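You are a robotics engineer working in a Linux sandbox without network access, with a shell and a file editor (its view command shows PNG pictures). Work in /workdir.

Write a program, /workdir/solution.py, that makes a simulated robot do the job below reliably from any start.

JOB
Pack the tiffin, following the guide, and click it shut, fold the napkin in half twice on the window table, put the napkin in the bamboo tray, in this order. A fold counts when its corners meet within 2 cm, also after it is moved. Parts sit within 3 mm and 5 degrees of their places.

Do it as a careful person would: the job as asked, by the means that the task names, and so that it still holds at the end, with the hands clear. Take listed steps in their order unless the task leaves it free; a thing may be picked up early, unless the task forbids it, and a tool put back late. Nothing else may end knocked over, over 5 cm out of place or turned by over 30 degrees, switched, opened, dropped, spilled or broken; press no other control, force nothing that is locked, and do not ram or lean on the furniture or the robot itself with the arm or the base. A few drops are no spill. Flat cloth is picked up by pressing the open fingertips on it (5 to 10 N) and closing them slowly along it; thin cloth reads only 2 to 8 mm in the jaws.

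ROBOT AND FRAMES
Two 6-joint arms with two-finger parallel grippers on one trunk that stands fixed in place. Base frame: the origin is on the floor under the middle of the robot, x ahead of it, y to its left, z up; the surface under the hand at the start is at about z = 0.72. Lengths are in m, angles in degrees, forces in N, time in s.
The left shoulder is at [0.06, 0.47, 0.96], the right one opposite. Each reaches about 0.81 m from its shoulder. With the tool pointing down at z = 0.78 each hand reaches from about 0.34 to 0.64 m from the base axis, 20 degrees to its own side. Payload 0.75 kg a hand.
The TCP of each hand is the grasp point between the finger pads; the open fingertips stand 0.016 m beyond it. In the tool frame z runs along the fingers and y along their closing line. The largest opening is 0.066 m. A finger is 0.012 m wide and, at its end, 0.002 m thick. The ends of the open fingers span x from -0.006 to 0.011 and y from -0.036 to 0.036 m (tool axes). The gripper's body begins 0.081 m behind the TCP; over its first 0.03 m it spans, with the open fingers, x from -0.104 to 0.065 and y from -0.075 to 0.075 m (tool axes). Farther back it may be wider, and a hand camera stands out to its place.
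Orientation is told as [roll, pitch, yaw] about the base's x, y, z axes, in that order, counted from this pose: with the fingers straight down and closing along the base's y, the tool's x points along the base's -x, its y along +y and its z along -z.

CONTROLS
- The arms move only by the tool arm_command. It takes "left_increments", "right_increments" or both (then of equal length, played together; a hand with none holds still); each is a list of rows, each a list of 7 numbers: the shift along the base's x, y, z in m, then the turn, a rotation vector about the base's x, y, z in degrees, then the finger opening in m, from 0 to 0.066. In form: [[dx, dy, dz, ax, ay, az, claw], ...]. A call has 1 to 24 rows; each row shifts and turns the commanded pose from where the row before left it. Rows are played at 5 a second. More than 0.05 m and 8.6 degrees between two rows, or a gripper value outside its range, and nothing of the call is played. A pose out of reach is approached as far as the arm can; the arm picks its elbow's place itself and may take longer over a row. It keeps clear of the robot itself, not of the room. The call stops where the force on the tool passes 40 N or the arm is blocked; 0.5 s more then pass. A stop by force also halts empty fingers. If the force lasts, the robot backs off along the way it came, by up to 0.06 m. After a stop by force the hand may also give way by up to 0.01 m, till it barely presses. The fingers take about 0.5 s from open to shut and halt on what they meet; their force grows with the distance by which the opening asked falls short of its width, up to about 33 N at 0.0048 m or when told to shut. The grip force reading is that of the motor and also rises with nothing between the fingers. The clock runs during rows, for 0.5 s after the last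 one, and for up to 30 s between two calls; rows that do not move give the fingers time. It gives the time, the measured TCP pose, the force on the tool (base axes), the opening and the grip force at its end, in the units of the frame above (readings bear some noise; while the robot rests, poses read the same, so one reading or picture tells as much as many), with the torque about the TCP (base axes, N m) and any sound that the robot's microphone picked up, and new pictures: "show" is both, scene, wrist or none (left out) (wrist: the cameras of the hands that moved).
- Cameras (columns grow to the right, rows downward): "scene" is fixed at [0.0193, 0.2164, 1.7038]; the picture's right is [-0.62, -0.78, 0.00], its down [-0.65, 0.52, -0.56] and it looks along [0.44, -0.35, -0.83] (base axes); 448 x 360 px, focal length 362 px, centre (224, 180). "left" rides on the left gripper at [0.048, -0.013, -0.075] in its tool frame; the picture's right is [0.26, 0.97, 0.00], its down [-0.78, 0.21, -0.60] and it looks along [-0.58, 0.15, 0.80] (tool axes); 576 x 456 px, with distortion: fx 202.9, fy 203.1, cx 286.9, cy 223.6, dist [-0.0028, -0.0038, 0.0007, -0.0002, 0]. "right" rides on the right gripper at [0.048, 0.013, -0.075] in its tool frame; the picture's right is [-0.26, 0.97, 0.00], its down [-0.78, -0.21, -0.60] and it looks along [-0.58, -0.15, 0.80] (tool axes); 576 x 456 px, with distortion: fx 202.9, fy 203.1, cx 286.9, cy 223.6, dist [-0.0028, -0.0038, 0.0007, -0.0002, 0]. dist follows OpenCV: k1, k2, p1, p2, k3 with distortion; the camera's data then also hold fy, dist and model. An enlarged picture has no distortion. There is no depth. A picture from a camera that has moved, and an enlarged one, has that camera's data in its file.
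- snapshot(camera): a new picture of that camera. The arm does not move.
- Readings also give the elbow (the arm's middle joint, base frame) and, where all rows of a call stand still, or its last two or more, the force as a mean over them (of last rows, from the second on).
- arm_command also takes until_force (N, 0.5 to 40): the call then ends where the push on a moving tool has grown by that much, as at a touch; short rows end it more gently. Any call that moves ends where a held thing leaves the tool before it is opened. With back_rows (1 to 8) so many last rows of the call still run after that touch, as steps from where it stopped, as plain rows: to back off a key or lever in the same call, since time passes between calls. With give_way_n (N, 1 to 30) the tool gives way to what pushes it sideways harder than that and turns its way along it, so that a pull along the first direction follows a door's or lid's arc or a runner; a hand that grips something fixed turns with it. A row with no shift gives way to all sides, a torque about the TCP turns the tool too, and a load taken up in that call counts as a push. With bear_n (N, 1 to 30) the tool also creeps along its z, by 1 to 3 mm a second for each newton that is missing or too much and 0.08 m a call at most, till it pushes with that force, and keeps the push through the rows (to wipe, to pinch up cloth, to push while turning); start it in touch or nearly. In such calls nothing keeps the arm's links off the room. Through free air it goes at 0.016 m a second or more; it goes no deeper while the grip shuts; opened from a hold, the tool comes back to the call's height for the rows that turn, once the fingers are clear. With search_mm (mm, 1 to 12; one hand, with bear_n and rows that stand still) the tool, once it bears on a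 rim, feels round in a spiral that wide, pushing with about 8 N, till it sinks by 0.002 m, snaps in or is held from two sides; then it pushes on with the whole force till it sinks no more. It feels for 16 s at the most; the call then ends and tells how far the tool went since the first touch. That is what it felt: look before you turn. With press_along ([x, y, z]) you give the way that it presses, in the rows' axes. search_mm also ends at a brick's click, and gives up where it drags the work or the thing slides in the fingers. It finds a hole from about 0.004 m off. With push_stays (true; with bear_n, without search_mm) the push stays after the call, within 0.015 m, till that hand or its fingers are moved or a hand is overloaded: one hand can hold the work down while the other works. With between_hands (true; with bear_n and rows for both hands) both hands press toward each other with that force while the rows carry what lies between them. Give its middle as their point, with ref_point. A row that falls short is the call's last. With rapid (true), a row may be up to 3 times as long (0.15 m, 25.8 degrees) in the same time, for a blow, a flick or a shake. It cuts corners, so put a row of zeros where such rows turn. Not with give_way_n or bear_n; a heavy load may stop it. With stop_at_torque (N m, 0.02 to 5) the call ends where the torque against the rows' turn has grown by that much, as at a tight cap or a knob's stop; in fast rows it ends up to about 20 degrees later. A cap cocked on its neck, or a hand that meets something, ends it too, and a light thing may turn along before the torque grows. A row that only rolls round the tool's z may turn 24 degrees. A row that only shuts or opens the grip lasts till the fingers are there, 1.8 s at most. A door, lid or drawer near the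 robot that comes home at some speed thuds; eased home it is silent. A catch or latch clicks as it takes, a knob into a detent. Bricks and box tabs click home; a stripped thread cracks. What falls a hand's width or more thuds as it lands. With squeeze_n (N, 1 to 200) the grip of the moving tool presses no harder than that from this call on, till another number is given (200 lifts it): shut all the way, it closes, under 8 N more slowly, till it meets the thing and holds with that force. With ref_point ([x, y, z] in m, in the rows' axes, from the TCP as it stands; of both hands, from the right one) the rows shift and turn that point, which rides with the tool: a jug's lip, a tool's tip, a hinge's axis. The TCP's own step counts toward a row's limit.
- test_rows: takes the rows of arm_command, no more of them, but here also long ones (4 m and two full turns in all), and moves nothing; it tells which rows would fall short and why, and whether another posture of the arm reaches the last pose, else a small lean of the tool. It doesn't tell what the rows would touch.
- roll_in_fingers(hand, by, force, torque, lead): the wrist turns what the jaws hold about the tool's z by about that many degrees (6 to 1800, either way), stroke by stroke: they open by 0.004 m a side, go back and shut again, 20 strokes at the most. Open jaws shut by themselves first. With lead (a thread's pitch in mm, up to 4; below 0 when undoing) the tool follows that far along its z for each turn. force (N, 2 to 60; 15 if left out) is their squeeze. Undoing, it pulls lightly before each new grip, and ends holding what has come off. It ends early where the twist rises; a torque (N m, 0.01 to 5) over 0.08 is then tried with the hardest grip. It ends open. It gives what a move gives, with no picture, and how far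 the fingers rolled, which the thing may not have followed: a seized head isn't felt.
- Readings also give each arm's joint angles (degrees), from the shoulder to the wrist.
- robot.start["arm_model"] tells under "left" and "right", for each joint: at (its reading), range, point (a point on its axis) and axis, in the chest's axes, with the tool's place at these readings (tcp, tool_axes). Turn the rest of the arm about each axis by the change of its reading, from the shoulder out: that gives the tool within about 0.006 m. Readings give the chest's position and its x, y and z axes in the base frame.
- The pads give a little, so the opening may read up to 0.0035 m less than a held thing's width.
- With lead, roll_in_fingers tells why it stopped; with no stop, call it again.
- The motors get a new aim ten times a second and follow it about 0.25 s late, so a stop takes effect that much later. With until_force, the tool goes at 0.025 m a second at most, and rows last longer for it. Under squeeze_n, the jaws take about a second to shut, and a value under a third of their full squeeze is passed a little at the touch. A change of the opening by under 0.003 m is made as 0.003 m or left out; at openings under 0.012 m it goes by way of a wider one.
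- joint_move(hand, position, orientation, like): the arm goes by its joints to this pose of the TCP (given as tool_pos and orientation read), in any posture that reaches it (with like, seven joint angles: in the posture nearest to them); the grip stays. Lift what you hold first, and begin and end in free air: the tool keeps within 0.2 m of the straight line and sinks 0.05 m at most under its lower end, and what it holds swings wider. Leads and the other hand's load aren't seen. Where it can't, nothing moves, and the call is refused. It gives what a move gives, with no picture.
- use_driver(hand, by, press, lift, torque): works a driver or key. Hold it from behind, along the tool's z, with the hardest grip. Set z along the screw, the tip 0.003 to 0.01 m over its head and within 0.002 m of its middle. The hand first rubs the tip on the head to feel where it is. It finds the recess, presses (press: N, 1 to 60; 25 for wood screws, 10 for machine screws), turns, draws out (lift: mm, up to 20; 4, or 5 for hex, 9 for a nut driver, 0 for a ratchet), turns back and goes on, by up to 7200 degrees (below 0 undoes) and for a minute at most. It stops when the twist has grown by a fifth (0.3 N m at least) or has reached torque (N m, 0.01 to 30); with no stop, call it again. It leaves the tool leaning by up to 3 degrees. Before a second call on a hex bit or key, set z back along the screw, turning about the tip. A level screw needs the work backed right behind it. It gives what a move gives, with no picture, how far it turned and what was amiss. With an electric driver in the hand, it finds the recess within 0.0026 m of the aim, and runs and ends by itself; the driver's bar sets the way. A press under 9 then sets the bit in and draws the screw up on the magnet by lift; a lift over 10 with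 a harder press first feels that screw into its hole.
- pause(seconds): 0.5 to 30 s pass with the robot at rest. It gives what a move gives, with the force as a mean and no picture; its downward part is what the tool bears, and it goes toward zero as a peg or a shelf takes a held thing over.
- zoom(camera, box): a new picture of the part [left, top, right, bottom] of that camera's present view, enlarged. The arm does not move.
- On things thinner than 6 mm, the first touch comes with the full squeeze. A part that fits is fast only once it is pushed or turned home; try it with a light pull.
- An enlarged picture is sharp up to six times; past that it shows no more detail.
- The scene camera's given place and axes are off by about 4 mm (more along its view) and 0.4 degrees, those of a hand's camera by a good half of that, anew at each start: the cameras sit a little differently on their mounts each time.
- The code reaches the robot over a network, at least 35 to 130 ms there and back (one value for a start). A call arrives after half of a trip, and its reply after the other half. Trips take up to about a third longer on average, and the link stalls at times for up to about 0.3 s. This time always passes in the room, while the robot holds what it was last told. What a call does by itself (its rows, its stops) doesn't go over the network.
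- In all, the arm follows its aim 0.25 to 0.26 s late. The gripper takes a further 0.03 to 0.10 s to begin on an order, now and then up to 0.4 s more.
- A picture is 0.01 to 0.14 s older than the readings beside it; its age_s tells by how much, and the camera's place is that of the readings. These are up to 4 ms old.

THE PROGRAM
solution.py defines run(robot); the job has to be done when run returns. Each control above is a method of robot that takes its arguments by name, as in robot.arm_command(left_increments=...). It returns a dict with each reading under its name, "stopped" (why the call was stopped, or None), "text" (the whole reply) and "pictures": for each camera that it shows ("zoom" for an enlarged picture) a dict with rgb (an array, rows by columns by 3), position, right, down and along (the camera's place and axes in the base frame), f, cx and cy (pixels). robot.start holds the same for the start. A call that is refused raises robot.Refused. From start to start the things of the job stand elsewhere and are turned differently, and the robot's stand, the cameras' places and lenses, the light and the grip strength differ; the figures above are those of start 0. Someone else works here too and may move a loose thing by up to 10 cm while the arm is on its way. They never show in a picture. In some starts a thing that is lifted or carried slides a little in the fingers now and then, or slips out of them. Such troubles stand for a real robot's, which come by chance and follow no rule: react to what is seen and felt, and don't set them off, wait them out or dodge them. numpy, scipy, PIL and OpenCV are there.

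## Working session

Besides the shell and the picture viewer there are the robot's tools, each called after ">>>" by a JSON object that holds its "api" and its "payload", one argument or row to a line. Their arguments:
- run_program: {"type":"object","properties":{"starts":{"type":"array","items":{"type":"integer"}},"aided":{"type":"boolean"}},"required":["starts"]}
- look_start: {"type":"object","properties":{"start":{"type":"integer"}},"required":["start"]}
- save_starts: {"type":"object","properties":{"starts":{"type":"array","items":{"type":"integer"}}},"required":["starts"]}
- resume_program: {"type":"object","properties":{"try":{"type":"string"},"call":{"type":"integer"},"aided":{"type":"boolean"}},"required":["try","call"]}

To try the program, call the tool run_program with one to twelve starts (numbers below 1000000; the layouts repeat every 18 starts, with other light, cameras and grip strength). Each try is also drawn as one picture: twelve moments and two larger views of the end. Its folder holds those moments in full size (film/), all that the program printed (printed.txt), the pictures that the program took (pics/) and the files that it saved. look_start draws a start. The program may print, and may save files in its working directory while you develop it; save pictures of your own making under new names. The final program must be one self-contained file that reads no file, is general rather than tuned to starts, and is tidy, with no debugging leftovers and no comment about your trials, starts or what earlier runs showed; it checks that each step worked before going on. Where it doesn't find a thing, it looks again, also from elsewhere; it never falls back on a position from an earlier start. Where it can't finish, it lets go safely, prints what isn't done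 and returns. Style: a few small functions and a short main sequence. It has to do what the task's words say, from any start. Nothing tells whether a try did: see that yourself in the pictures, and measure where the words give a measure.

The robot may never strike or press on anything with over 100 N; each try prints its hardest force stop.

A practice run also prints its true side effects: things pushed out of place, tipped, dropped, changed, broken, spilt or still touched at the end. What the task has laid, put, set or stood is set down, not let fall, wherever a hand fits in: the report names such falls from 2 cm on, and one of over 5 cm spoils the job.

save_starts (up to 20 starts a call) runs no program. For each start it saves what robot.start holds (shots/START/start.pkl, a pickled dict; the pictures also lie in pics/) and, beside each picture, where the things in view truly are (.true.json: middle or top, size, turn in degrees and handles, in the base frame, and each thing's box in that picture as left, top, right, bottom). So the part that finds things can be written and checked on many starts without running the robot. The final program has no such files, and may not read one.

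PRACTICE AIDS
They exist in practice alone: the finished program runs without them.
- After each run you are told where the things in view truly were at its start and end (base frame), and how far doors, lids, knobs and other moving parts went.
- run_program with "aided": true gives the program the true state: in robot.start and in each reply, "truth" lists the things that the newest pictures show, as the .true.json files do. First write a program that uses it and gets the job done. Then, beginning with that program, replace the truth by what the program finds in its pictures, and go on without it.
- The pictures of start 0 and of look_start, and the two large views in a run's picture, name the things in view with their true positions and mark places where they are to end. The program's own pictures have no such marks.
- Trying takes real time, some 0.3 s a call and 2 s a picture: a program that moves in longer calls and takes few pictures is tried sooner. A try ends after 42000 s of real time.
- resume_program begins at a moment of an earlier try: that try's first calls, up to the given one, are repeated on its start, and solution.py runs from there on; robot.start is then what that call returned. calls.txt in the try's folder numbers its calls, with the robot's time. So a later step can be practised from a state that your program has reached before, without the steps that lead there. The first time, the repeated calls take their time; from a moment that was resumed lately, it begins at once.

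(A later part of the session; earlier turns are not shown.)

View /workdir/runs/093_start19/m.png

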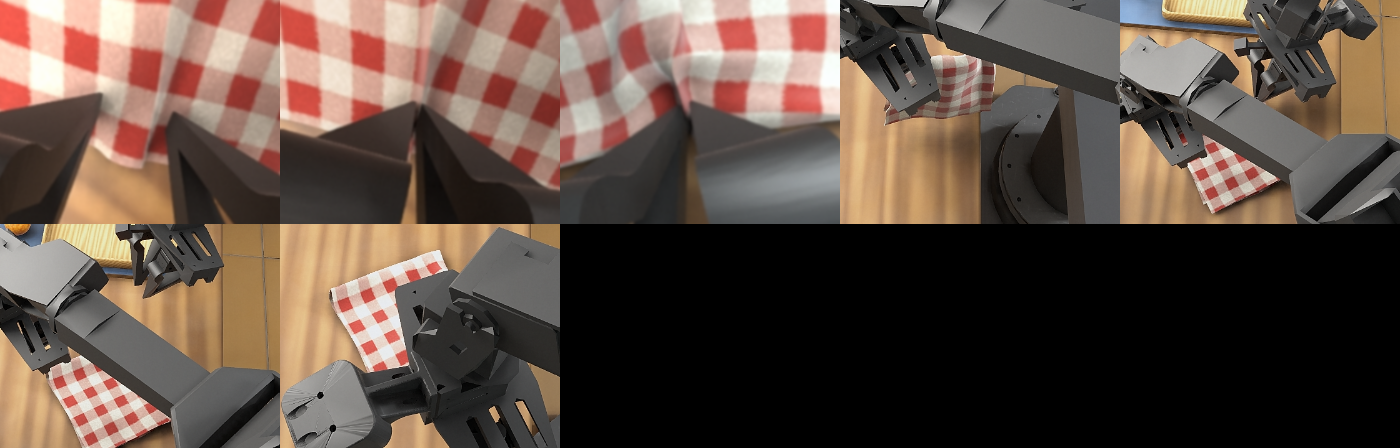

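```bash
cd /workdir; cat > t43.py <<'E'
VAR=eval(open('/workdir/var.txt').read())
def carry2(holds, ahead, places, step=0.02):
    ways = {arm: [] for arm in holds}
    for point, spin, lean in places:
        for arm, (tip, rot) in holds.items():
            tip, toward = point + turn(spin * UP) @ tip, ahead + spin
            rot = leaning(-lean, toward) @ turn(spin * UP) @ rot
            toward += np.pi * (heading(toward) @ (tip - arm.shoulder) < 0)
            ways[arm].append(arm.reaching(tip, rot, toward))
    sweep(ways, step)
    return {arm: way[-1] for arm, way in ways.items()}
def drape2(holds, ahead, end, toward, path):
    start, spin = at(np.mean([arm.tip - tip for arm, (tip, _) in holds.items()], 0), TABLE_Z), wrap(toward - ahead)
    (begin, _, lean), *slope = [(end + way * heading(toward) + height * UP, spin, D(lean)) for way, height, lean in path]
    settle(carry2(holds, ahead, [(start + 0.03 * UP, 0, 0)]), 0.003)
    DEBUG("lifted", holds)
    carry2(holds, ahead, [(at(start + (begin - start) * k, begin[2]), spin * k, lean * k) for k in (0, 0.25, 0.5, 0.75, 1, 1, 1)])
    DEBUG("hang", toward)
    settle(carry2(holds, ahead, slope, 0.012), 0.004)
    DEBUG("down", toward)
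def run(robot):
    k=int(open('/workdir/k.txt').read()); DRY or open('/workdir/k.txt','w').write(str(k+1)); k=int(os.environ.get('K',k)); W,E,l1,l2=VAR[k%len(VAR)]; print(W,E,l1,l2,end=' ')
    d=Dev(robot,'/workdir/data/s89_19.pkl'); L,R=d.L,d.R; napkin_hooks(d); d.stage=2; L.opening=R.opening=0
    an=D(-149); box=Box(P(.386,.033,TABLE_Z),np.array([.13,.26]),an,turn(an*UP).T[:2]); (inward, across), back = box.axes, box.angle + np.pi
    poses = {R: R.reaching(box.middle + RIN * inward, hand_pose(box.angle, RLEAN, back), back), L: L.reaching(box.middle - 0.045 * inward, hand_pose(back, 0.27, box.angle), box.angle + np.pi / 2)}
    if DRY:
        R.move(*R.reaching(P(.38,0,.94),hand_pose(1.5))); L.move(P(.33,.3,.96),hand_pose(.5)); R.move(*poses[R]); L.move(*poses[L])
    half = at(L.tip - R.tip, 0) * 0.5
    path=((-0.18, 0.145,l1), (-0.165, 0.105,l1), (-0.13, 0.072,l1), (-0.025, 0.06,l1), (0, 0.014,l2))
    drape2({L: (half, poses[L][1]), R: (-half, poses[R][1])}, box.angle - np.pi / 2, P(*E,TABLE_Z), D(W), path)
    let_go(poses, D(W))
    DEBUG("left", D(W))
    park(L); R.move(P(.33,-.4,.95),hand_pose(-1)); DRY or d.pic('end',P(.45,.0,.72),.14)
    d.save()
E
echo "[(180,(.40,0),35,35),(180,(.42,0),55,35),(-150,(.39,-.03),35,35),(-150,(.39,-.03),55,35),(150,(.40,.04),35,35),(-165,(.41,-.02),45,35)]" > var.txt; echo 0 > k.txt
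cat t_common.py t_naph.py t43.py > t.py; ./build.sh t.py; for k in 0 1 2 3 4 5; do K=$k V=1 DRY=1 python3 dry.py 1 2>&1 | tail -3| cut -c1-250; done
```

```text
180 (0.4, 0) 35 35 hang l [580,48,865] q[ 43  46  63 -19  35 139] z[ 0.55 -0.27 -0.79] r [580,-48,865] q[  41   45   64  -16   36 -223] z[ 0.55  0.27 -0.79]
down l [400,47,734] q[ 60  42 101 -82  19 219] z[ 0.55 -0.27 -0.79] r [400,-48,734] q[  58   41  102  -79   19 -144] z[ 0.55  0.27 -0.79]
dry ok 50.4 16
180 (0.42, 0) 55 35 hang l [600,47,865] q[ 46  46  75 -82  22 196] z[ 0.81 -0.27 -0.52] r [600,-48,865] q[  44   45   76  -80   22 -167] z[ 0.81  0.27 -0.52]
down l [420,47,734] q[ 57  43  98 -78  18 213] z[ 0.55 -0.27 -0.79] r [420,-48,734] q[  56   43   99  -76   18 -149] z[ 0.55  0.27 -0.79]
dry ok 50.8 17
  File "solution.py", line 243, in follow
    raise Mishap(f"the {arm.side} arm cannot reach {np.round(way[-1][0], 3)}")
<run_path>.Mishap: the left arm cannot reach [0.511 0.104 0.876]
-150 (0.39, -0.03) 55 35 hang l [522,101,865] q[ 56  41  82 -72  53 212] z[ 0.82  0.16 -0.55] r [570,19,865] q[  41   47   71   43    9 -306] z[ 0.55  0.63 -0.55]
down l [366,11,734] q[ 71  52  80 -53  48 221] z[ 0.61  0.05 -0.79] r [414,-71,734] q[  45   39  108  123    7 -381] z[ 0.35  0.51 -0.79]
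dry ok 57.800000000000004 18
150 (0.4, 0.04) 35 35 hang l [580,-9,865] q[40 56 42 12 45 90] z[ 0.35 -0.51 -0.79] r [532,-91,865] q[  50   40   76  -50   50 -167] z[ 0.69 -0.09 -0.72]
down l [424,81,734] q[ 45  40 108 135   9 -35] z[ 0.37 -0.52 -0.77] r [376,-1,734] q[  68   53   77  -49   50 -144] z[ 0.61 -0.05 -0.79]
dry ok 47.4 15
-165 (0.41, -0.02) 45 35 hang l [572,72,865] q[ 49  43  75 -64  36 191] z[ 0.78 -0.07 -0.63] r [596,-19,865] q[  40   47   64   -7   22 -245] z[ 0.59  0.43 -0.68]
down l [398,26,734] q[ 65  47  90 -63  33 215] z[ 0.6  -0.11 -0.79] r [422,-66,734] q[  50   40  107 -130    9 -111] z[ 0.49  0.41 -0.77]
dry ok 51.199999999999996 17
```

```bash
cd /workdir; cat > t44.py <<'E'
VAR=eval(open('/workdir/var.txt').read())
def carry2(holds, ahead, places, step=0.02):
    ways = {arm: [] for arm in holds}
    for point, spin, lean in places:
        for arm, (tip, rot) in holds.items():
            tip, toward = point + turn(spin * UP) @ tip, ahead + spin
            rot = leaning(-lean, toward) @ turn(spin * UP) @ rot
            toward += np.pi * (heading(toward) @ (tip - arm.shoulder) < 0)
            ways[arm].append(arm.reaching(tip, rot, toward))
    sweep(ways, step)
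    return {arm: way[-1] for arm, way in ways.items()}
def run(robot):
    d=Dev(robot,'/workdir/data/s89_19.pkl'); L,R=d.L,d.R; napkin_hooks(d); d.stage=2; L.opening=R.opening=0; m=lambda v:str((np.array(v)*1e3).round().astype(int).tolist()).replace(' ','')
    an=D(-149); box=Box(P(.386,.033,TABLE_Z),np.array([.13,.26]),an,turn(an*UP).T[:2]); (inward, across), back = box.axes, box.angle + np.pi
    poses = {R: R.reaching(box.middle + RIN * inward, hand_pose(box.angle, RLEAN, back), back), L: L.reaching(box.middle - 0.045 * inward, hand_pose(back, 0.27, box.angle), box.angle + np.pi / 2)}
    if DRY:
        R.move(*R.reaching(P(.38,0,.94),hand_pose(1.5))); L.move(P(.33,.3,.96),hand_pose(.5)); R.move(*poses[R]); L.move(*poses[L])
    half = at(L.tip - R.tip, 0) * 0.5; holds={L: (half, poses[L][1]), R: (-half, poses[R][1])}
    for name,W,E,path in VAR:
        toward=D(W); ahead=box.angle+np.pi/2*np.sign(np.cos(toward-box.angle-np.pi/2)); spin=wrap(toward-ahead); end=P(*E,TABLE_Z); B=np.array([-heading(toward),heading(toward+np.pi/2),UP])
        start=at(L.tip+R.tip,0)/2; s0=0
        pts=[(end+p[0]*heading(toward)+p[1]*UP,spin,D(p[2] if len(p)>2 else 0)) for p in path]
        carry2(holds,ahead,[(at(start,.76),0,0),(at(start,.865),0,0),pts[0],pts[0],pts[0]]); print('\n'+name,end=' ')
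        def meas(k=(0,)):
            if DRY: return
            d.scene(at(R.tip,.73)+.04*Y,.14); c=corners(d); c=((c-c.mean(0))@B.T)[[2,1,0,3]].T; print(*[m(c[i]) for i in k],end=' ')
        meas((0,2))
        carry2(holds,ahead,pts[1:3],.012); meas()
        for p in pts[3:]:
            carry2(holds,ahead,[p],.012); meas()
        meas((1,))
        if DRY: print([np.degrees(A.q).round() for A in (L,R)],[round(np.degrees(np.arcsin(A.rot[:,2]@heading(toward)))) for A in (L,R)],end='')
    d.save()
E
cat > var.txt <<'E'
[('A',-59,(.41,.005),((-.2,.145),(-.18,.105),(-.14,.072),(-.08,.066),(-.025,.06),(0,.014))),
('B',-59,(.41,.005),((-.2,.145),(-.19,.12),(-.17,.1),(-.11,.1),(-.06,.09),(-.02,.06),(0,.014))),
('C',-59,(.41,.005),((-.2,.145),(-.18,.105),(-.14,.06),(-.11,.035),(-.06,.035),(-.01,.035),(0,.014))),
('D',-59,(.41,.005),((-.2,.145),(-.18,.105),(-.14,.05),(-.1,.014),(-.05,.014),(0,.014))),
('E',-59,(.41,.005),((-.2,.145),(-.18,.105),(-.14,.05),(-.1,.014),(-.09,.09),(-.05,.014),(-.04,.08),(0,.014))),
('F',-59,(.41,.005),((-.2,.145,25),(-.18,.105,25),(-.14,.072,25),(-.08,.066,25),(-.025,.06,25),(0,.014,25))),
('G',121,(.39,.07),((-.17,.145,25),(-.15,.105,25),(-.12,.072,25),(-.07,.066,25),(-.025,.06,25),(0,.014,25))),
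('H',121,(.39,.07),((-.17,.145),(-.15,.105),(-.12,.072),(-.07,.066),(-.025,.06),(0,.014))),
]
E
cat t_common.py t_naph.py t44.py > t.py; ./build.sh t.py; DRY=1 python3 dry.py 1 2>&1 | tail -12| cut -c1-250
```

```text
A [array([43., 62., 49., 17., 65., 66.]), array([  58.,   45.,   84.,  -11.,   38., -145.])] [9, 0]
B [array([43., 62., 49., 17., 65., 66.]), array([  58.,   45.,   84.,  -11.,   38., -145.])] [9, 0]
C [array([43., 62., 49., 17., 65., 66.]), array([  58.,   45.,   84.,  -11.,   38., -145.])] [9, 0]
D [array([43., 62., 49., 17., 65., 66.]), array([  58.,   45.,   84.,  -11.,   38., -145.])] [9, 0]
E [array([43., 62., 49., 17., 65., 66.]), array([  58.,   45.,   84.,  -11.,   38., -145.])] [9, 0]
F [array([43., 62., 50., 18., 64., 66.]), array([  48.,   43.,   94.,   44.,   27., -195.])] [9, -24]
G [array([36., 45., 90., 42., 35., 31.]), array([  69.,   64.,   48.,  -24.,   69., -136.])] [-24, -17]
H [array([40., 56., 62., 14., 67., 65.]), array([  63.,   54.,   66.,  -10.,   48., -141.])] [0, 0]dry ok 114.19999999999999 48
```

```bash
cd /workdir; sed -i "/^('F'/d" var.txt; DRY=1 python3 dry.py 1 2>&1 | tail -1| cut -c1-250
```

```text
H [array([40., 56., 62., 14., 67., 65.]), array([  63.,   54.,   66.,  -10.,   48., -141.])] [0, 0]dry ok 101.8 43
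```

>>> {"api": "resume_program", "payload": {
  "try": "093_start19",
  "call": 150,
  "aided": true
}}

```text
start 19: the program ran to its end; ended at 317 s after 86 calls; force stops 0; side effects: tf napkin is still touched; picture: runs/096_start19/film.png
truly, at the start (base frame, m): yellow rice tin middle [0.578, -0.411, 0.752], turned -90.0 degrees; roti roll middle [0.342, -0.412, 0.739], turned 0.0 degrees; roti roll middle [0.402, -0.412, 0.739], turned 0.0 degrees; roti roll middle [0.455, -0.423, 0.739], turned 15.0 degrees; laddoo sweet middle [0.549, -0.202, 0.747], turned -90.0 degrees; laddoo sweet middle [0.549, -0.277, 0.747], turned -90.0 degrees; laddoo sweet middle [0.625, -0.17, 0.747], turned -158.0 degrees; laddoo sweet middle [0.641, -0.254, 0.747], turned -134.0 degrees; red tiffin tin middle [0.383, -0.549, 0.752], turned -90.0 degrees; green tiffin tin middle [0.469, -0.675, 0.755], turned -90.0 degrees; tiffin lid middle [0.568, -0.562, 0.744], turned -90.0 degrees; napkin middle [0.452, 0.172, 0.72], its own corners [[0.339, 0.326, 0.721], [0.299, 0.069, 0.721], [0.558, 0.025, 0.721], [0.598, 0.282, 0.722]], 100% lying open; window table top [0.655, -0.4, 0.72], turned -90.0 degrees; tray top [0.415, -0.239, 0.733], turned -90.0 degrees; bamboo tray middle [0.415, -0.239, 0.739], turned -90.0 degrees; blue board middle [0.483, -0.437, 0.724], turned -90.0 degrees
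truly, at the end (base frame, m): yellow rice tin middle [0.578, -0.411, 0.752], turned -90.0 degrees; roti roll middle [0.342, -0.412, 0.739], turned 0.0 degrees; roti roll middle [0.402, -0.412, 0.739], turned 0.0 degrees; roti roll middle [0.455, -0.423, 0.739], turned 15.0 degrees; laddoo sweet middle [0.549, -0.202, 0.747], turned -90.0 degrees; laddoo sweet middle [0.549, -0.277, 0.747], turned -90.0 degrees; laddoo sweet middle [0.625, -0.17, 0.747], turned -158.0 degrees; laddoo sweet middle [0.641, -0.254, 0.747], turned -134.0 degrees; red tiffin tin middle [0.383, -0.549, 0.752], turned -90.0 degrees; green tiffin tin middle [0.469, -0.675, 0.755], turned -90.0 degrees; tiffin lid middle [0.568, -0.562, 0.744], turned -90.0 degrees; napkin middle [0.416, 0.028, 0.725], its own corners [[0.498, 0.009, 0.721], [0.499, 0.006, 0.721], [0.503, 0.008, 0.721], [0.479, 0.022, 0.72]], 25% lying open; window table top [0.655, -0.4, 0.72], turned -90.0 degrees; tray top [0.415, -0.239, 0.733], turned -90.0 degrees; bamboo tray middle [0.415, -0.239, 0.739], turned -90.0 degrees

A [-13,-13,13,13] [0,-3,-2,3] [-22,-14,17,19] [-13,-7,11,10] [-14,-8,11,11] [-17,-9,13,13] [1,-9,4,3] 
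B [-5,-3,4,4] [3,-1,-3,3] [-11,-3,1,13] [-8,-2,3,7] [-8,-2,4,7] [-9,-3,4,8] [-10,-3,4,9] [0,-8,5,4] 
C [-4,-3,3,3] [5,-2,-3,2] [-33,-1,8,25] [-33,-1,8,26] [-25,0,12,12] [-24,0,12,12] [-22,1,11,10] [3,-8,1,4] 
D [-15,1,7,6] [3,-2,-3,3] [-14,-5,4,15] [-15,-6,4,17] [-14,-4,6,12] [-13,-4,7,9] [0,-6,1,5] 
E [-7,-4,5,6] [3,-1,-4,2] [-13,-5,1,16] [-13,-6,2,17] [-11,-3,4,10] [-10,-2,4,8] [-10,-3,4,9] [-9,-1,5,6] [1,-5,1,3] 
G [7,4,-1,-10] [6,-2,-5,0] [16,2,-3,-14] [0,2,1,-3] [0,2,1,-3] [0,2,1,-3] [-1,2,-1,0] 
H [8,2,-2,-8] [5,-2,-4,0] [10,7,5,-23] [10,7,5,-21] [6,5,4,-15] [7,7,4,-17] [-5,-1,-2,8]
```

```bash
cd /workdir
cat > kin.py <<'E'
import runpy,pickle,numpy as np
G=runpy.run_path('lib.py'); globals().update(G); D=np.radians
class Rb: start=pickle.load(open('shots/1/start.pkl','rb'))
R,L=Arm(Rb,'right'),Arm(Rb,'left')
def q(A,tip,rot):
    p=A.posture(*tip_pose(tip,rot),margin=-.5)
    return None if p is None else np.degrees(p).round().astype(int)
if __name__=='__main__':
  print(np.degrees(R.limits).round().tolist())
  for W in (-59,-70,-80):
    for E in ((.385,.05),(.385,.09),(.41,.09)):
      for lean in (22,):
        w=D(W); s=''
        for way,h in ((-.18,.14),(-.12,.072),(-.025,.06),(0,.014)):
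            c=np.array([*E,.72+h])+way*heading(w)
            for A,sg in ((L,1),(R,-1)):
                yaw=w+sg*np.pi/2; r=q(A,c+.0475*heading(yaw),leaning(-D(lean),w)@hand_pose(yaw,.27,yaw+np.pi))
                s+=' %s%-16s'%(A.side[0],'--' if r is None else str(r[[2,4,5]].tolist()).replace(' ',''))
            s+='|'
        print(W,E,lean,s)
E
python3 kin.py
```

```text
(no output)
```

```bash
cd /workdir; sed -i "s/globals().update(G);/globals().update({k:v for k,v in G.items() if k[:2]!='__'});/" kin.py; python3 kin.py
```

```text
[[-175.0, 175.0], [-104.0, 70.0], [2.0, 178.0], [-175.0, 175.0], [-105.0, 126.0], [-175.0, 175.0]]
-59 (0.385, 0.05) 22  l[90,87,69]       r[40,59,-138]    | l[75,86,71]       r[64,41,-148]    | l[19,112,78]      r[83,33,-165]    | l--               r[86,27,-175]    |
-59 (0.385, 0.09) 22  l[97,85,65]       r--              | l[83,82,68]       r[45,50,-143]    | l[46,99,73]       r[70,38,-159]    | l[23,106,75]      r[75,32,-166]    |
-59 (0.41, 0.09) 22  l[91,88,64]       r--              | l[76,86,67]       r[38,54,-146]    | l[30,107,73]      r[65,41,-161]    | l--               r[69,35,-168]    |
-70 (0.385, 0.05) 22  l[82,92,59]       r--              | l[66,91,62]       r[55,44,-131]    | l--               r[81,30,-144]    | l--               r[86,23,-152]    |
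-70 (0.385, 0.09) 22  l[89,89,55]       r--              | l[76,87,59]       r[27,58,-128]    | l[35,106,65]      r[69,36,-139]    | l--               r[75,28,-145]    |
-70 (0.41, 0.09) 22  l[82,91,54]       r--              | l[68,90,58]       r--              | l--               r[64,39,-142]    | l--               r[70,31,-148]    |
-80 (0.385, 0.05) 22  l[73,95,49]       r--              | l[58,96,53]       r[43,50,-117]    | l--               r[79,30,-124]    | l--               r[85,22,-128]    |
-80 (0.385, 0.09) 22  l[81,92,46]       r--              | l[68,90,51]       r--              | l[19,114,56]      r[65,37,-121]    | l--               r[73,28,-123]    |
-80 (0.41, 0.09) 22  l[73,95,44]       r--              | l[60,94,49]       r--              | l--               r[61,40,-124]    | l--               r[69,31,-127]    |
```

```bash
cd /workdir; cat > var.txt <<'E'
[('I',-62,(.385,.08),((-.17,.145,25),(-.15,.105,25),(-.12,.072,25),(-.07,.066,25),(-.025,.06,22),(0,.014,18))),
('J',-62,(.39,.05),((-.17,.145,25),(-.15,.105,25),(-.12,.072,25),(-.07,.066,25),(-.025,.06,22),(0,.014,18))),
('K',-62,(.40,.02),((-.2,.145,25),(-.18,.105,25),(-.15,.072,25),(-.09,.066,25),(-.025,.06,18),(0,.014,10))),
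('L',-62,(.39,.05),((-.18,.145,30),(-.17,.12,30),(-.15,.1,30),(-.10,.095,30),(-.06,.085,28),(-.02,.06,22),(0,.014,18))),
('G',121,(.39,.07),((-.17,.145,25),(-.15,.105,25),(-.12,.072,25),(-.07,.066,25),(-.025,.06,25),(0,.014,25))),
('I',-62,(.385,.08),((-.17,.145,25),(-.15,.105,25),(-.12,.072,25),(-.07,.066,25),(-.025,.06,22),(0,.014,18))),
('L',-62,(.39,.05),((-.18,.145,30),(-.17,.12,30),(-.15,.1,30),(-.10,.095,30),(-.06,.085,28),(-.02,.06,22),(0,.014,18))),
]
E
python3 - <<'E'
s=open('/workdir/t44.py').read()
s=s.replace("            if DRY: return\n","            if DRY: return print([(round(np.degrees(np.arcsin(A.rot[:,2]@heading(toward)))),round(np.degrees(A.q[5]))) for A in (L,R)],end='')\n")
open('/workdir/t44.py','w').write(s)
E
cat t_common.py t_naph.py t44.py > t.py; ./build.sh t.py; DRY=1 python3 dry.py 1 2>&1 | tail -12| cut -c1-330
```

```text
I [(-24, 67), (-35, -145)][(-24, 69), (-24, -144)][(-24, 72), (-24, -152)][(-19, 73), (-21, -156)][(-11, 70), (-17, -156)][(-11, 70), (-17, -156)][array([41., 64., 46.,  9., 85., 70.]), array([  59.,   50.,   76.,   13.,   32., -156.])] [-11, -17]
J [(-24, 70), (-24, -138)][(-24, 72), (-24, -148)][(-24, 75), (-24, -158)][(-12, 72), (-21, -161)][(-4, 68), (-17, -161)][(-4, 68), (-17, -161)][array([43., 64., 46., 11., 79., 68.]), array([  57.,   46.,   84.,   17.,   28., -161.])] [-4, -17]
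K [(-24, 70), (-24, -138)][(-24, 72), (-24, -148)][(-22, 75), (-24, -160)][(-4, 70), (-17, -160)][(4, 66), (-10, -151)][(4, 66), (-10, -151)][array([43., 64., 45., 15., 72., 66.]), array([  57.,   45.,   86.,    3.,   31., -151.])] [4, -10]
L [(-29, 71), (-29, -141)][(-29, 72), (-29, -148)][(-29, 75), (-29, -158)][(-23, 75), (-27, -164)][(-10, 71), (-21, -162)][(-4, 68), (-17, -161)][(-4, 68), (-17, -161)][array([43., 64., 46., 11., 79., 68.]), array([  57.,   46.,   84.,   17.,   28., -161.])] [-4, -17]
G [(-39, 51), (-24, -146)][(-24, 58), (-24, -139)][(-24, 49), (-24, -138)][(-24, 41), (-24, -138)][(-24, 31), (-17, -136)][(-24, 31), (-17, -136)][array([36., 45., 90., 42., 35., 31.]), array([  69.,   64.,   48.,  -24.,   69., -136.])] [-24, -17]
I [(-24, 67), (-35, -145)][(-24, 69), (-24, -144)][(-24, 72), (-24, -152)][(-19, 73), (-21, -156)][(-11, 70), (-17, -156)][(-11, 70), (-17, -156)][array([41., 64., 46.,  9., 85., 70.]), array([  59.,   50.,   76.,   13.,   32., -156.])] [-11, -17]
L [(-29, 71), (-29, -141)][(-29, 72), (-29, -148)][(-29, 75), (-29, -158)][(-23, 75), (-27, -164)][(-10, 71), (-21, -162)][(-4, 68), (-17, -161)][(-4, 68), (-17, -161)][array([43., 64., 46., 11., 79., 68.]), array([  57.,   46.,   84.,   16.,   28., -161.])] [-4, -17]dry ok 95.39999999999999 41
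```

>>> {"api": "resume_program", "payload": {
  "try": "093_start19",
  "call": 150,
  "aided": true
}}

```text
start 19: the program ran to its end; ended at 310 s after 82 calls; force stops 0; side effects: tf napkin is still touched; picture: runs/097_start19/film.png
truly, at the start (base frame, m): yellow rice tin middle [0.578, -0.411, 0.752], turned -90.0 degrees; roti roll middle [0.342, -0.412, 0.739], turned 0.0 degrees; roti roll middle [0.402, -0.412, 0.739], turned 0.0 degrees; roti roll middle [0.455, -0.423, 0.739], turned 15.0 degrees; laddoo sweet middle [0.549, -0.202, 0.747], turned -90.0 degrees; laddoo sweet middle [0.549, -0.277, 0.747], turned -90.0 degrees; laddoo sweet middle [0.625, -0.17, 0.747], turned -158.0 degrees; laddoo sweet middle [0.641, -0.254, 0.747], turned -134.0 degrees; red tiffin tin middle [0.383, -0.549, 0.752], turned -90.0 degrees; green tiffin tin middle [0.469, -0.675, 0.755], turned -90.0 degrees; tiffin lid middle [0.568, -0.562, 0.744], turned -90.0 degrees; napkin middle [0.452, 0.172, 0.72], its own corners [[0.339, 0.326, 0.721], [0.299, 0.069, 0.721], [0.558, 0.025, 0.721], [0.598, 0.282, 0.722]], 100% lying open; window table top [0.655, -0.4, 0.72], turned -90.0 degrees; tray top [0.415, -0.239, 0.733], turned -90.0 degrees; bamboo tray middle [0.415, -0.239, 0.739], turned -90.0 degrees; blue board middle [0.483, -0.437, 0.724], turned -90.0 degrees
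truly, at the end (base frame, m): yellow rice tin middle [0.578, -0.411, 0.752], turned -90.0 degrees; roti roll middle [0.342, -0.412, 0.739], turned 0.0 degrees; roti roll middle [0.402, -0.412, 0.739], turned 0.0 degrees; roti roll middle [0.455, -0.423, 0.739], turned 15.0 degrees; laddoo sweet middle [0.549, -0.202, 0.747], turned -90.0 degrees; laddoo sweet middle [0.549, -0.277, 0.747], turned -90.0 degrees; laddoo sweet middle [0.625, -0.17, 0.747], turned -158.0 degrees; laddoo sweet middle [0.641, -0.254, 0.747], turned -134.0 degrees; red tiffin tin middle [0.383, -0.549, 0.752], turned -90.0 degrees; green tiffin tin middle [0.469, -0.675, 0.755], turned -90.0 degrees; tiffin lid middle [0.568, -0.562, 0.744], turned -90.0 degrees; napkin middle [0.366, 0.089, 0.727], its own corners [[0.378, 0.178, 0.721], [0.373, 0.169, 0.721], [0.41, 0.14, 0.721], [0.386, 0.177, 0.721]], 25% lying open; window table top [0.655, -0.4, 0.72], turned -90.0 degrees; tray top [0.415, -0.239, 0.733], turned -90.0 degrees; bamboo tray middle [0.415, -0.239, 0.739], turned -90.0 degrees

I [-16,-17,17,16] [0,-4,-2,7] [-42,-2,6,38] [-44,11,18,15] [-44,11,18,15] [-51,12,20,19] [3,-8,1,4] 
J [-19,2,4,13] [6,-3,-5,4] [-55,5,6,44] [-50,9,20,21] [-50,10,20,20] [-52,12,21,19] [4,-5,-1,2] 
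K [-19,4,6,9] [6,-4,-5,3] [-54,6,15,33] [-48,7,18,22] [-49,8,20,21] [-48,9,20,19] [2,-5,1,2] 
L [-24,6,7,10] [10,-6,-7,2] [-33,2,3,28] [-52,15,17,21] [-49,13,17,19] [-48,13,17,18] [-48,13,17,17] [1,-6,2,4] 
G [23,-5,-8,-9] [19,-6,-9,-4] [-17,16,11,-10] [-18,8,9,1] [-20,8,10,2] [-22,10,10,2] [-6,3,5,-1] 
I [-18,4,4,10] [12,-6,-8,1] [-24,4,4,17] [-45,9,21,14] [-42,9,19,14] [-37,8,16,13] [8,-8,-3,3] 
L [-17,5,5,7] [17,-8,-9,1] [-5,-4,-3,12] [-42,12,17,13] [-41,11,17,13] [-35,9,15,11] [-34,9,15,10] [8,-11,-2,5]
```

```bash
cd /workdir
cat > var.txt <<'E'
[('S25',-62,(.39,.05),((-.185,.145,25),(-.18,.13,25),(-.14,.118,25),(-.10,.105,25),(-.06,.085,25),(-.02,.055,22),(0,.014,18))),
('S0',-62,(.39,.05),((-.185,.145),(-.18,.13),(-.14,.118),(-.10,.105),(-.06,.085),(-.02,.055),(0,.014))),
('S25',-62,(.39,.05),((-.185,.145,25),(-.18,.13,25),(-.14,.118,25),(-.10,.105,25),(-.06,.085,25),(-.02,.055,22),(0,.014,18))),
('G25',121,(.39,.07),((-.185,.145,25),(-.18,.13,25),(-.14,.118,25),(-.10,.105,25),(-.06,.085,25),(-.02,.055,25),(0,.014,25))),
('G0',121,(.39,.07),((-.185,.145),(-.18,.13),(-.14,.118),(-.10,.105),(-.06,.085),(-.02,.055),(0,.014))),
('S25',-62,(.39,.05),((-.185,.145,25),(-.18,.13,25),(-.14,.118,25),(-.10,.105,25),(-.06,.085,25),(-.02,.055,22),(0,.014,18))),
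]
E
sed -i 's/            carry2(holds,ahead,\[p\],.012); meas()/            carry2(holds,ahead,[p],.012); meas(); DRY or p is not pts[3] or print("h",m([L.tip[2]-.72,R.tip[2]-.72]),end=" ")/' t44.py
cat t_common.py t_naph.py t44.py > t.py; ./build.sh t.py; DRY=1 python3 dry.py 1 2>&1 | tail -6| cut -c1-330
```

```text
S25 [(-24, 69), (-28, -140)][(-24, 71), (-24, -143)][(-24, 73), (-24, -150)][(-22, 75), (-24, -158)][(-10, 71), (-21, -163)][(-4, 68), (-17, -161)][(-4, 68), (-17, -161)][array([43., 64., 46., 11., 79., 68.]), array([  57.,   46.,   84.,   17.,   28., -161.])] [-4, -17]
S0 [(0, 54), (-29, -140)][(0, 57), (-15, -137)][(0, 60), (-2, -135)][(0, 62), (0, -136)][(0, 65), (0, -138)][(0, 65), (0, -138)][(0, 65), (0, -138)][array([42., 60., 54., 13., 72., 65.]), array([  63.,   51.,   72.,  -12.,   45., -138.])] [0, 0]
S25 [(-24, 69), (-28, -140)][(-24, 71), (-24, -143)][(-24, 73), (-24, -150)][(-22, 75), (-24, -158)][(-10, 71), (-21, -163)][(-4, 68), (-17, -161)][(-4, 68), (-17, -161)][array([43., 64., 46., 11., 79., 68.]), array([  57.,   46.,   84.,   16.,   28., -161.])] [-4, -17]
G25 [(-44, 46), (-24, -147)][(-28, 59), (-24, -143)][(-24, 57), (-24, -141)][(-24, 49), (-24, -139)][(-24, 40), (-24, -138)][(-24, 31), (-17, -136)][(-24, 31), (-17, -136)][array([36., 45., 90., 42., 35., 31.]), array([  69.,   64.,   48.,  -24.,   69., -136.])] [-24, -17]
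G0 [(-44, 46), (0, -165)][(-29, 59), (0, -159)][(-18, 64), (0, -153)][(-7, 68), (0, -149)][(0, 68), (0, -144)][(0, 65), (0, -141)][(0, 65), (0, -141)][array([40., 56., 62., 14., 67., 65.]), array([  63.,   54.,   66.,  -10.,   48., -141.])] [0, 0]
S25 [(-24, 69), (-28, -140)][(-24, 71), (-24, -143)][(-24, 73), (-24, -150)][(-22, 75), (-24, -158)][(-10, 71), (-21, -163)][(-4, 68), (-17, -161)][(-4, 68), (-17, -161)][array([43., 64., 46., 11., 79., 68.]), array([  57.,   46.,   84.,   16.,   28., -161.])] [-4, -17]dry ok 86.80000000000001 40
```

>>> {"api": "resume_program", "payload": {
  "try": "093_start19",
  "call": 150,
  "aided": true
}}

```text
start 19: the program ran to its end; ended at 302 s after 79 calls; force stops 0; side effects: tf napkin is still touched; picture: runs/098_start19/film.png
truly, at the start (base frame, m): yellow rice tin middle [0.578, -0.411, 0.752], turned -90.0 degrees; roti roll middle [0.342, -0.412, 0.739], turned 0.0 degrees; roti roll middle [0.402, -0.412, 0.739], turned 0.0 degrees; roti roll middle [0.455, -0.423, 0.739], turned 15.0 degrees; laddoo sweet middle [0.549, -0.202, 0.747], turned -90.0 degrees; laddoo sweet middle [0.549, -0.277, 0.747], turned -90.0 degrees; laddoo sweet middle [0.625, -0.17, 0.747], turned -158.0 degrees; laddoo sweet middle [0.641, -0.254, 0.747], turned -134.0 degrees; red tiffin tin middle [0.383, -0.549, 0.752], turned -90.0 degrees; green tiffin tin middle [0.469, -0.675, 0.755], turned -90.0 degrees; tiffin lid middle [0.568, -0.562, 0.744], turned -90.0 degrees; napkin middle [0.452, 0.172, 0.72], its own corners [[0.339, 0.326, 0.721], [0.299, 0.069, 0.721], [0.558, 0.025, 0.721], [0.598, 0.282, 0.722]], 100% lying open; window table top [0.655, -0.4, 0.72], turned -90.0 degrees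; tray top [0.415, -0.239, 0.733], turned -90.0 degrees; bamboo tray middle [0.415, -0.239, 0.739], turned -90.0 degrees; blue board middle [0.483, -0.437, 0.724], turned -90.0 degrees
truly, at the end (base frame, m): yellow rice tin middle [0.578, -0.411, 0.752], turned -90.0 degrees; roti roll middle [0.342, -0.412, 0.739], turned 0.0 degrees; roti roll middle [0.402, -0.412, 0.739], turned 0.0 degrees; roti roll middle [0.455, -0.423, 0.739], turned 15.0 degrees; laddoo sweet middle [0.549, -0.202, 0.747], turned -90.0 degrees; laddoo sweet middle [0.549, -0.277, 0.747], turned -90.0 degrees; laddoo sweet middle [0.625, -0.17, 0.747], turned -158.0 degrees; laddoo sweet middle [0.641, -0.254, 0.747], turned -134.0 degrees; red tiffin tin middle [0.383, -0.549, 0.752], turned -90.0 degrees; green tiffin tin middle [0.469, -0.675, 0.755], turned -90.0 degrees; tiffin lid middle [0.568, -0.562, 0.744], turned -90.0 degrees; napkin middle [0.366, 0.092, 0.726], its own corners [[0.386, 0.184, 0.723], [0.378, 0.174, 0.721], [0.394, 0.166, 0.721], [0.392, 0.178, 0.725]], 26% lying open; window table top [0.655, -0.4, 0.72], turned -90.0 degrees; tray top [0.415, -0.239, 0.733], turned -90.0 degrees; bamboo tray middle [0.415, -0.239, 0.739], turned -90.0 degrees

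S25 [-16,-16,16,16] [-1,-4,-1,7] [-12,-6,3,15] [-18,4,6,7] h [105,106] [-17,4,6,7] [-15,4,5,6] [-16,2,7,7] [4,-8,3,1] 
S0 [-6,-6,2,10] [3,-2,-3,4] [-9,1,4,4] [-22,7,8,7] h [106,101] [-11,2,6,4] [-11,1,5,5] [-13,1,6,6] [2,-8,3,3] 
S25 [-8,-8,7,10] [1,-3,-3,6] [-21,3,9,8] [-14,3,8,3] h [104,106] [-13,3,7,2] [-12,2,7,2] [-14,2,7,6] [4,-6,1,1] 
G25 [6,5,-5,-5] [7,-2,-4,0] [3,6,-2,-7] [-2,4,2,-4] h [106,106] [-3,5,3,-4] [-3,4,3,-3] [-3,4,3,-4] [0,6,-2,-4] 
G0 [6,4,-3,-7] [7,-2,-5,0] [0,5,1,-7] [-1,5,2,-5] h [104,105] [-2,5,2,-5] [-3,5,3,-5] [0,5,3,-8] [0,6,-1,-5] 
S25 [-9,-5,3,10] [3,-3,-5,6] [-10,3,6,1] [-11,4,7,-1] h [105,105] [-10,5,7,-2] [-10,4,7,-1] [-12,3,8,1] [1,-9,3,5]
```

```bash
cd /workdir; ls runs/098_start19/pics | grep zoom | grep png | head -50 | tr '\n' ' '; python3 - <<'E'
import cv2,glob,numpy as np
f=sorted(glob.glob('/workdir/runs/098_start19/pics/*zoom*.png')); print(len(f))
ims=[cv2.resize(cv2.imread(f[i]),(336,270)) for i in (0,1,2,3,5,21,22,23,24,26)]
cv2.imwrite('/tmp/m.png',np.vstack([np.hstack(ims[:5]),np.hstack(ims[5:])]))
E
```

```text
184_zoom.png 186_zoom.png 188_zoom.png 190_zoom.png 192_zoom.png 194_zoom.png 195_zoom.png 198_zoom.png 200_zoom.png 202_zoom.png 204_zoom.png 206_zoom.png 208_zoom.png 209_zoom.png 212_zoom.png 214_zoom.png 216_zoom.png 218_zoom.png 220_zoom.png 222_zoom.png 223_zoom.png 225_zoom.png 228_zoom.png 230_zoom.png 232_zoom.png 234_zoom.png 236_zoom.png 237_zoom.png 239_zoom.png 241_zoom.png 244_zoom.png 246_zoom.png 248_zoom.png 250_zoom.png 251_zoom.png 253_zoom.png 255_zoom.png 257_zoom.png 259_zoom.png 262_zoom.png 264_zoom.png 265_zoom.png 42
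```

View /tmp/m.png

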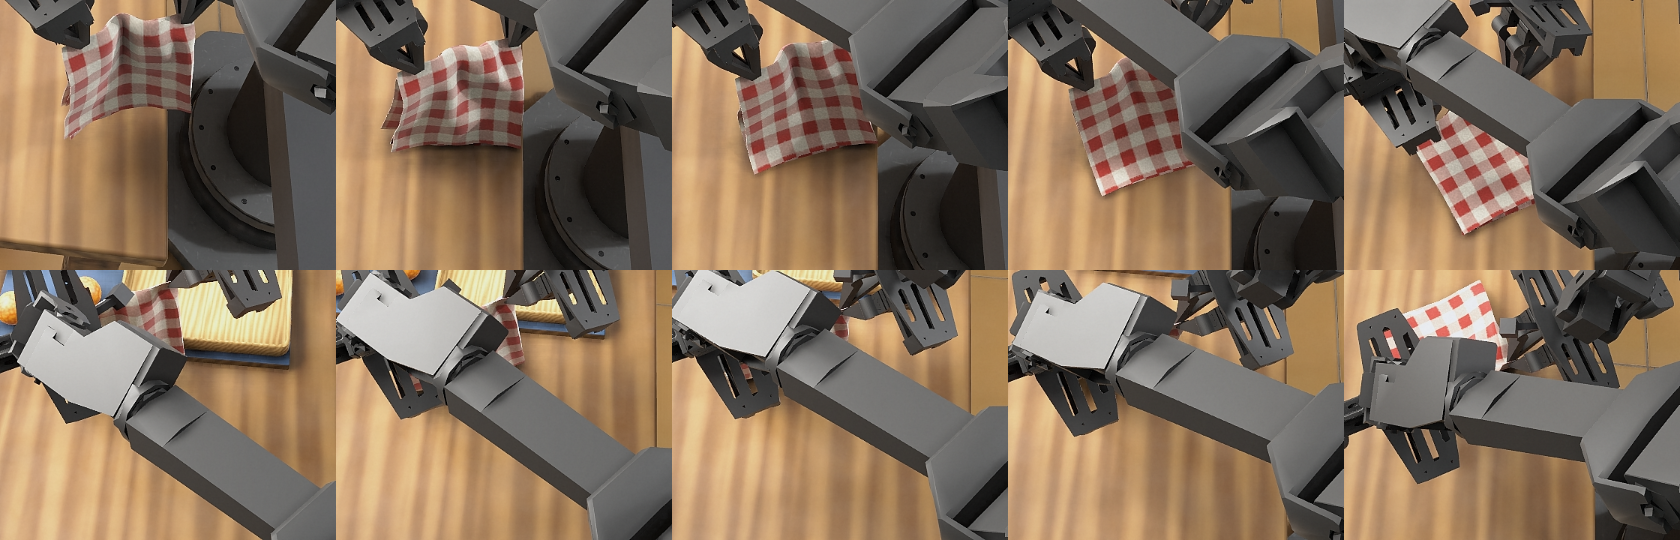

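```bash
cd /workdir
cat > var.txt <<'E'
[(n,W,E,[(a,b,l*f) for (a,b),f in zip(((-.185,.145),(-.18,.13),(-.14,.118),(-.10,.105),(-.06,.085),(-.02,.055),(0,.014)),(1,1,1,1,1,.8,.6))],sp) for n,W,E,l,sp in (
('S20+6',-65,(.41,0),20,.006),('S0+6',-65,(.41,0),0,.006),('S20+10',-65,(.41,0),20,.010),('G20+10',121,(.39,.07),20,.01),('S20+14',-65,(.41,0),20,.014),('S20+0',-65,(.41,0),20,0))]
E
python3 - <<'E'
s=open('/workdir/t44.py').read()
s=s.replace("    for name,W,E,path in VAR:\n","    for name,W,E,path,sp in VAR:\n        h=half+unit(half)*sp/2; holds={L: (h, poses[L][1]), R: (-h, poses[R][1])}\n")
s=s.replace('print("h",m([L.tip[2]-.72,R.tip[2]-.72]),end=" ")','print("h",m([L.tip[2]-.72,R.tip[2]-.72,gap(L.tip,R.tip)-2*gap(half,0*half),L.width*10,R.width*10]),end=" ")')
open('/workdir/t44.py','w').write(s)
E
cat t_common.py t_naph.py t44.py > t.py; ./build.sh t.py; DRY=1 python3 dry.py 1 2>&1 | tail -6| cut -c1-230
```

```text
S20+6 [(-19, 67), (-19, -135)][(-19, 70), (-19, -141)][(-15, 70), (-19, -147)][(-6, 69), (-19, -154)][(4, 65), (-15, -156)][(13, 58), (-12, -153)][(13, 58), (-12, -153)][array([42., 64., 47., 20., 64., 58.]), array([  55.,   42., 
S0+6 [(0, 56), (-15, -134)][(0, 59), (-2, -133)][(0, 62), (0, -134)][(0, 65), (0, -135)][(4, 65), (0, -137)][(13, 57), (0, -137)][(13, 57), (0, -137)][array([42., 63., 48., 20., 63., 57.]), array([  59.,   45.,   84.,  -13.,   39.
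S20+10 [(-19, 67), (-19, -135)][(-19, 70), (-19, -141)][(-15, 70), (-19, -147)][(-6, 68), (-19, -154)][(4, 64), (-15, -156)][(13, 58), (-12, -153)][(13, 58), (-12, -153)][array([42., 64., 47., 20., 64., 58.]), array([  55.,   42.,
G20+10 [(-43, 47), (-19, -149)][(-30, 56), (-19, -144)][(-19, 62), (-19, -141)][(-19, 56), (-19, -139)][(-15, 53), (-15, -137)][(-12, 53), (-12, -136)][(-12, 53), (-12, -136)][array([38., 49., 77., 23., 50., 53.]), array([  67.,  
S20+14 [(-19, 67), (-19, -135)][(-19, 69), (-19, -141)][(-15, 70), (-19, -146)][(-4, 67), (-19, -154)][(4, 64), (-15, -155)][(13, 58), (-12, -153)][(13, 58), (-12, -153)][array([42., 64., 46., 20., 65., 58.]), array([  55.,   42.,
S20+0 [(-19, 68), (-19, -136)][(-19, 70), (-19, -141)][(-17, 72), (-19, -147)][(-6, 69), (-19, -154)][(4, 65), (-15, -156)][(13, 58), (-12, -153)][(13, 58), (-12, -153)][array([43., 63., 48., 20., 64., 58.]), array([  54.,   43., 
```

>>> {"api": "resume_program", "payload": {
  "try": "093_start19",
  "call": 150,
  "aided": true
}}

```text
start 19: the program ran to its end; ended at 302 s after 79 calls; force stops 0; side effects: tf napkin is still touched; picture: runs/099_start19/film.png
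truly, at the start (base frame, m): yellow rice tin middle [0.578, -0.411, 0.752], turned -90.0 degrees; roti roll middle [0.342, -0.412, 0.739], turned 0.0 degrees; roti roll middle [0.402, -0.412, 0.739], turned 0.0 degrees; roti roll middle [0.455, -0.423, 0.739], turned 15.0 degrees; laddoo sweet middle [0.549, -0.202, 0.747], turned -90.0 degrees; laddoo sweet middle [0.549, -0.277, 0.747], turned -90.0 degrees; laddoo sweet middle [0.625, -0.17, 0.747], turned -158.0 degrees; laddoo sweet middle [0.641, -0.254, 0.747], turned -134.0 degrees; red tiffin tin middle [0.383, -0.549, 0.752], turned -90.0 degrees; green tiffin tin middle [0.469, -0.675, 0.755], turned -90.0 degrees; tiffin lid middle [0.568, -0.562, 0.744], turned -90.0 degrees; napkin middle [0.452, 0.172, 0.72], its own corners [[0.339, 0.326, 0.721], [0.299, 0.069, 0.721], [0.558, 0.025, 0.721], [0.598, 0.282, 0.722]], 100% lying open; window table top [0.655, -0.4, 0.72], turned -90.0 degrees; tray top [0.415, -0.239, 0.733], turned -90.0 degrees; bamboo tray middle [0.415, -0.239, 0.739], turned -90.0 degrees; blue board middle [0.483, -0.437, 0.724], turned -90.0 degrees
truly, at the end (base frame, m): yellow rice tin middle [0.578, -0.411, 0.752], turned -90.0 degrees; roti roll middle [0.342, -0.412, 0.739], turned 0.0 degrees; roti roll middle [0.402, -0.412, 0.739], turned 0.0 degrees; roti roll middle [0.455, -0.423, 0.739], turned 15.0 degrees; laddoo sweet middle [0.549, -0.202, 0.747], turned -90.0 degrees; laddoo sweet middle [0.549, -0.277, 0.747], turned -90.0 degrees; laddoo sweet middle [0.625, -0.17, 0.747], turned -158.0 degrees; laddoo sweet middle [0.641, -0.254, 0.747], turned -134.0 degrees; red tiffin tin middle [0.383, -0.549, 0.752], turned -90.0 degrees; green tiffin tin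 middle [0.469, -0.675, 0.755], turned -90.0 degrees; tiffin lid middle [0.568, -0.562, 0.744], turned -90.0 degrees; napkin middle [0.389, 0.043, 0.724], its own corners [[0.415, 0.13, 0.724], [0.406, 0.123, 0.721], [0.424, 0.118, 0.721], [0.418, 0.131, 0.728]], 26% lying open; window table top [0.655, -0.4, 0.72], turned -90.0 degrees; tray top [0.415, -0.239, 0.733], turned -90.0 degrees; bamboo tray middle [0.415, -0.239, 0.739], turned -90.0 degrees; blue board middle [0.483, -0.437, 0.724], turned -90.0 degrees

S20+6 [-11,-11,9,13] [0,-3,-3,4] [-16,1,7,8] [-18,4,5,9] h [105,106,3,23,27] [-15,2,4,8] [-14,2,4,7] [-14,2,6,6] [5,-11,2,3] 
S0+6 [-12,-6,6,11] [3,-3,-4,3] [-10,1,5,3] [-6,4,2,0] h [105,88,4,23,27] [-6,3,2,1] [-7,2,3,3] [-10,1,4,5] [2,-13,6,5] 
S20+10 [-10,-7,5,11] [2,-4,-3,6] [-16,2,4,10] [-18,6,7,5] h [106,105,6,23,27] [-13,4,6,3] [-12,4,5,3] [-13,3,5,4] [6,-10,1,3] 
G20+10 [9,4,-2,-11] [7,-2,-4,0] [12,16,-8,-20] [-1,6,1,-5] h [104,106,8,23,27] [-2,6,1,-5] [-2,5,1,-4] [-2,5,2,-4] [-3,8,-2,-3] 
S20+14 [-7,-3,4,7] [2,-3,-3,4] [-14,4,5,5] [-10,3,4,4] h [105,103,10,21,27] [-10,3,4,3] [-10,2,4,3] [-10,2,5,4] [3,-11,3,4] 
S20+0 [-13,-7,6,13] [2,-4,-3,6] [-12,0,1,10] [-12,3,3,6] h [105,104,9,21,27] [-11,3,3,5] [-10,3,4,4] [-10,2,4,4] [4,-10,1,4]
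```

```bash
cd /workdir; for s in 1 11 18 19 23 28; do echo $s; cut -c1-400 runs/089_start$s/printed.txt | grep -v calib; done;  python3 - <<'E'
import cv2,glob,numpy as np
f=sorted(glob.glob('/workdir/runs/099_start19/pics/*zoom*.png')); print(len(f))
ims=[cv2.resize(cv2.imread(f[i]),(420,337)) for i in (0,1,2,5,28,29,30,33)]
cv2.imwrite('/tmp/m.png',np.vstack([np.hstack(ims[:4]),np.hstack(ims[4:])]))
E
```

```text
1
box [452,171] [261,256] -9 ph [-2, 12] rest [-23,-93] rest [-5,-5] rest [-5,-5] rest [-5,-5] box [441,86] [258,260] -11 l-5r-1 l+4 l-6 l+3 w 2.9 2.9 w 1.7 1.7 hang [[-4],[-7]] left [[6,1],[0,1]] MAX1 6 t=185
box [385,32] [130,258] -149 r-0l+2 w 3.6 right [12,11,19,14] w 3.0 3.6 w 3.0 3.4 hang [[-10,-2,6,6],[3,-6,0,3],[5,-3,-5,2]] left [[-14,0,6,8],[7,-9,2,0]] MAX2 24 t=268
box [389,51] [133,135] -148 keel [2,1,5,-2] w 3.6 left [[-1,5,7,-10],[-1,-17,-9,28]] MAX3 47 t=331
in tray [57. 43. -5.]
11
box [440,128] [260,260] -5 ph [-2, -13] l-0r+4 r-2 w 2.9 1.9 w 1.8 1.9 hang [[-4],[10]] left [[6,-9],[20,-9]] MAX1 22 t=132
box [385,32] [136,263] -147 r-0l-1 w 1.9 right [-6,6,14,11] w 1.6 1.9 w 1.6 1.8 hang [[-2,-27,14,16],[48,-45,-59,56],[13,-15,-13,14]] left [[-23,-16,48,-9],[65,-33,-99,68]] MAX2 179 t=200
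box [365,40] [178,167] -142 w 1.8 keel [-13,-1,-1,6] w 1.8 left [[-45,31,52,-38],[67,-21,-109,63]] MAX3 201 t=254
in tray [ 48. 239.  -9.]
18
box [425,65] [255,258] -18 ph [0, -12] l-4r-1 l+1 w 2.0 2.3 w 2.0 2.0 hang [[-2],[-6]] left [[2,-1],[-1,-1]] MAX1 3 t=138
box [383,31] [129,258] -149 r+6l+1 r-2 w 3.0 right [4,-1,10,14] w 1.7 3.0 w 1.7 2.6 hang [[-8,-34,28,14],[44,-62,-18,37],[13,-14,-14,16]] left [[-18,-25,42,1],[50,-58,-26,35]] MAX2 108 t=222
box [371,45] [130,162] -131 hov [[-5,-7]] w 3.6 keel [-2,1,0,-3] w 3.6 left [[-61,57,34,-29],[38,-73,-2,37]] MAX3 161 t=279
in tray [53. 58. -1.]
19
box [452,171] [260,255] -9 ph [-2, 12] rest [-26,-90] rest [-5,-5] rest [-5,-5] rest [-5,-5] box [441,91] [258,259] -14 l-1r+0 w 2.5 2.3 w 2.1 2.1 hang [[-2],[-6]] left [[6,1],[-2,0]] MAX1 6 t=142
box [386,33] [131,258] -149 r+2l-1 w 1.7 right [1,4,13,11] w 1.7 1.7 w 1.7 1.7 hang [[-7,-9,-9,25],[33,-26,-61,53],[16,-17,-17,20]] left [[-4,-26,16,14],[53,4,-121,64]] MAX2 191 t=205
box [362,29] [192,142] -142 hov [[12,10]] keel [-10,2,-1,-1] w 1.5 left [[-44,29,49,-35],[62,-12,-104,55]] MAX3 191 t=262
in tray [28. 81.  2.]
23
box [377,104] [258,256] -7 ph [-1, -11] l-4r-0 l+1 w 2.8 2.4 w 2.0 2.0 hang [[-3],[6]] left [[1,-6],[10,-7]] MAX1 12 t=132
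box [383,37] [131,261] -147 r+1l+1 w 1.6 right [9,5,11,13] w 1.6 1.6 w 1.6 1.6 hang [[-3,-12,0,15],[45,-83,-21,58],[18,-20,-20,21]] left [[-27,5,32,-10],[64,-101,-32,68]] MAX2 170 t=190
box [363,33] [166,180] -119 hov [[-8,-1]] keel [6,-10,3,1] w 2.0 left [[-45,41,45,-42],[28,-80,5,47]] MAX3 152 t=245
in tray [17. 93. -8.]
28
box [444,132] [261,259] 1 ph [-3, -12] l-2r-3 r+1 w 2.1 3.2 w 2.0 1.7 hang [[-3],[-6]] left [[4,0],[1,-2]] MAX1 4 t=135
box [390,36] [131,261] -148 r-1l+0 w 3.3 right [-2,1,11,12] w 1.7 3.3 w 1.7 2.0 hang [[11,-36,-12,36],[51,-75,-38,62],[12,-14,-13,16]] left [[-17,-24,38,3],[68,-66,-72,71]] MAX2 150 t=207
box [359,40] [175,153] -142 hov [[-7,-7]] keel [-22,0,7,-1] w 3.3 left [[-29,13,32,-15],[54,-55,-58,59]] MAX3 132 t=268
in tray [-22.  74.   4.]
42
```

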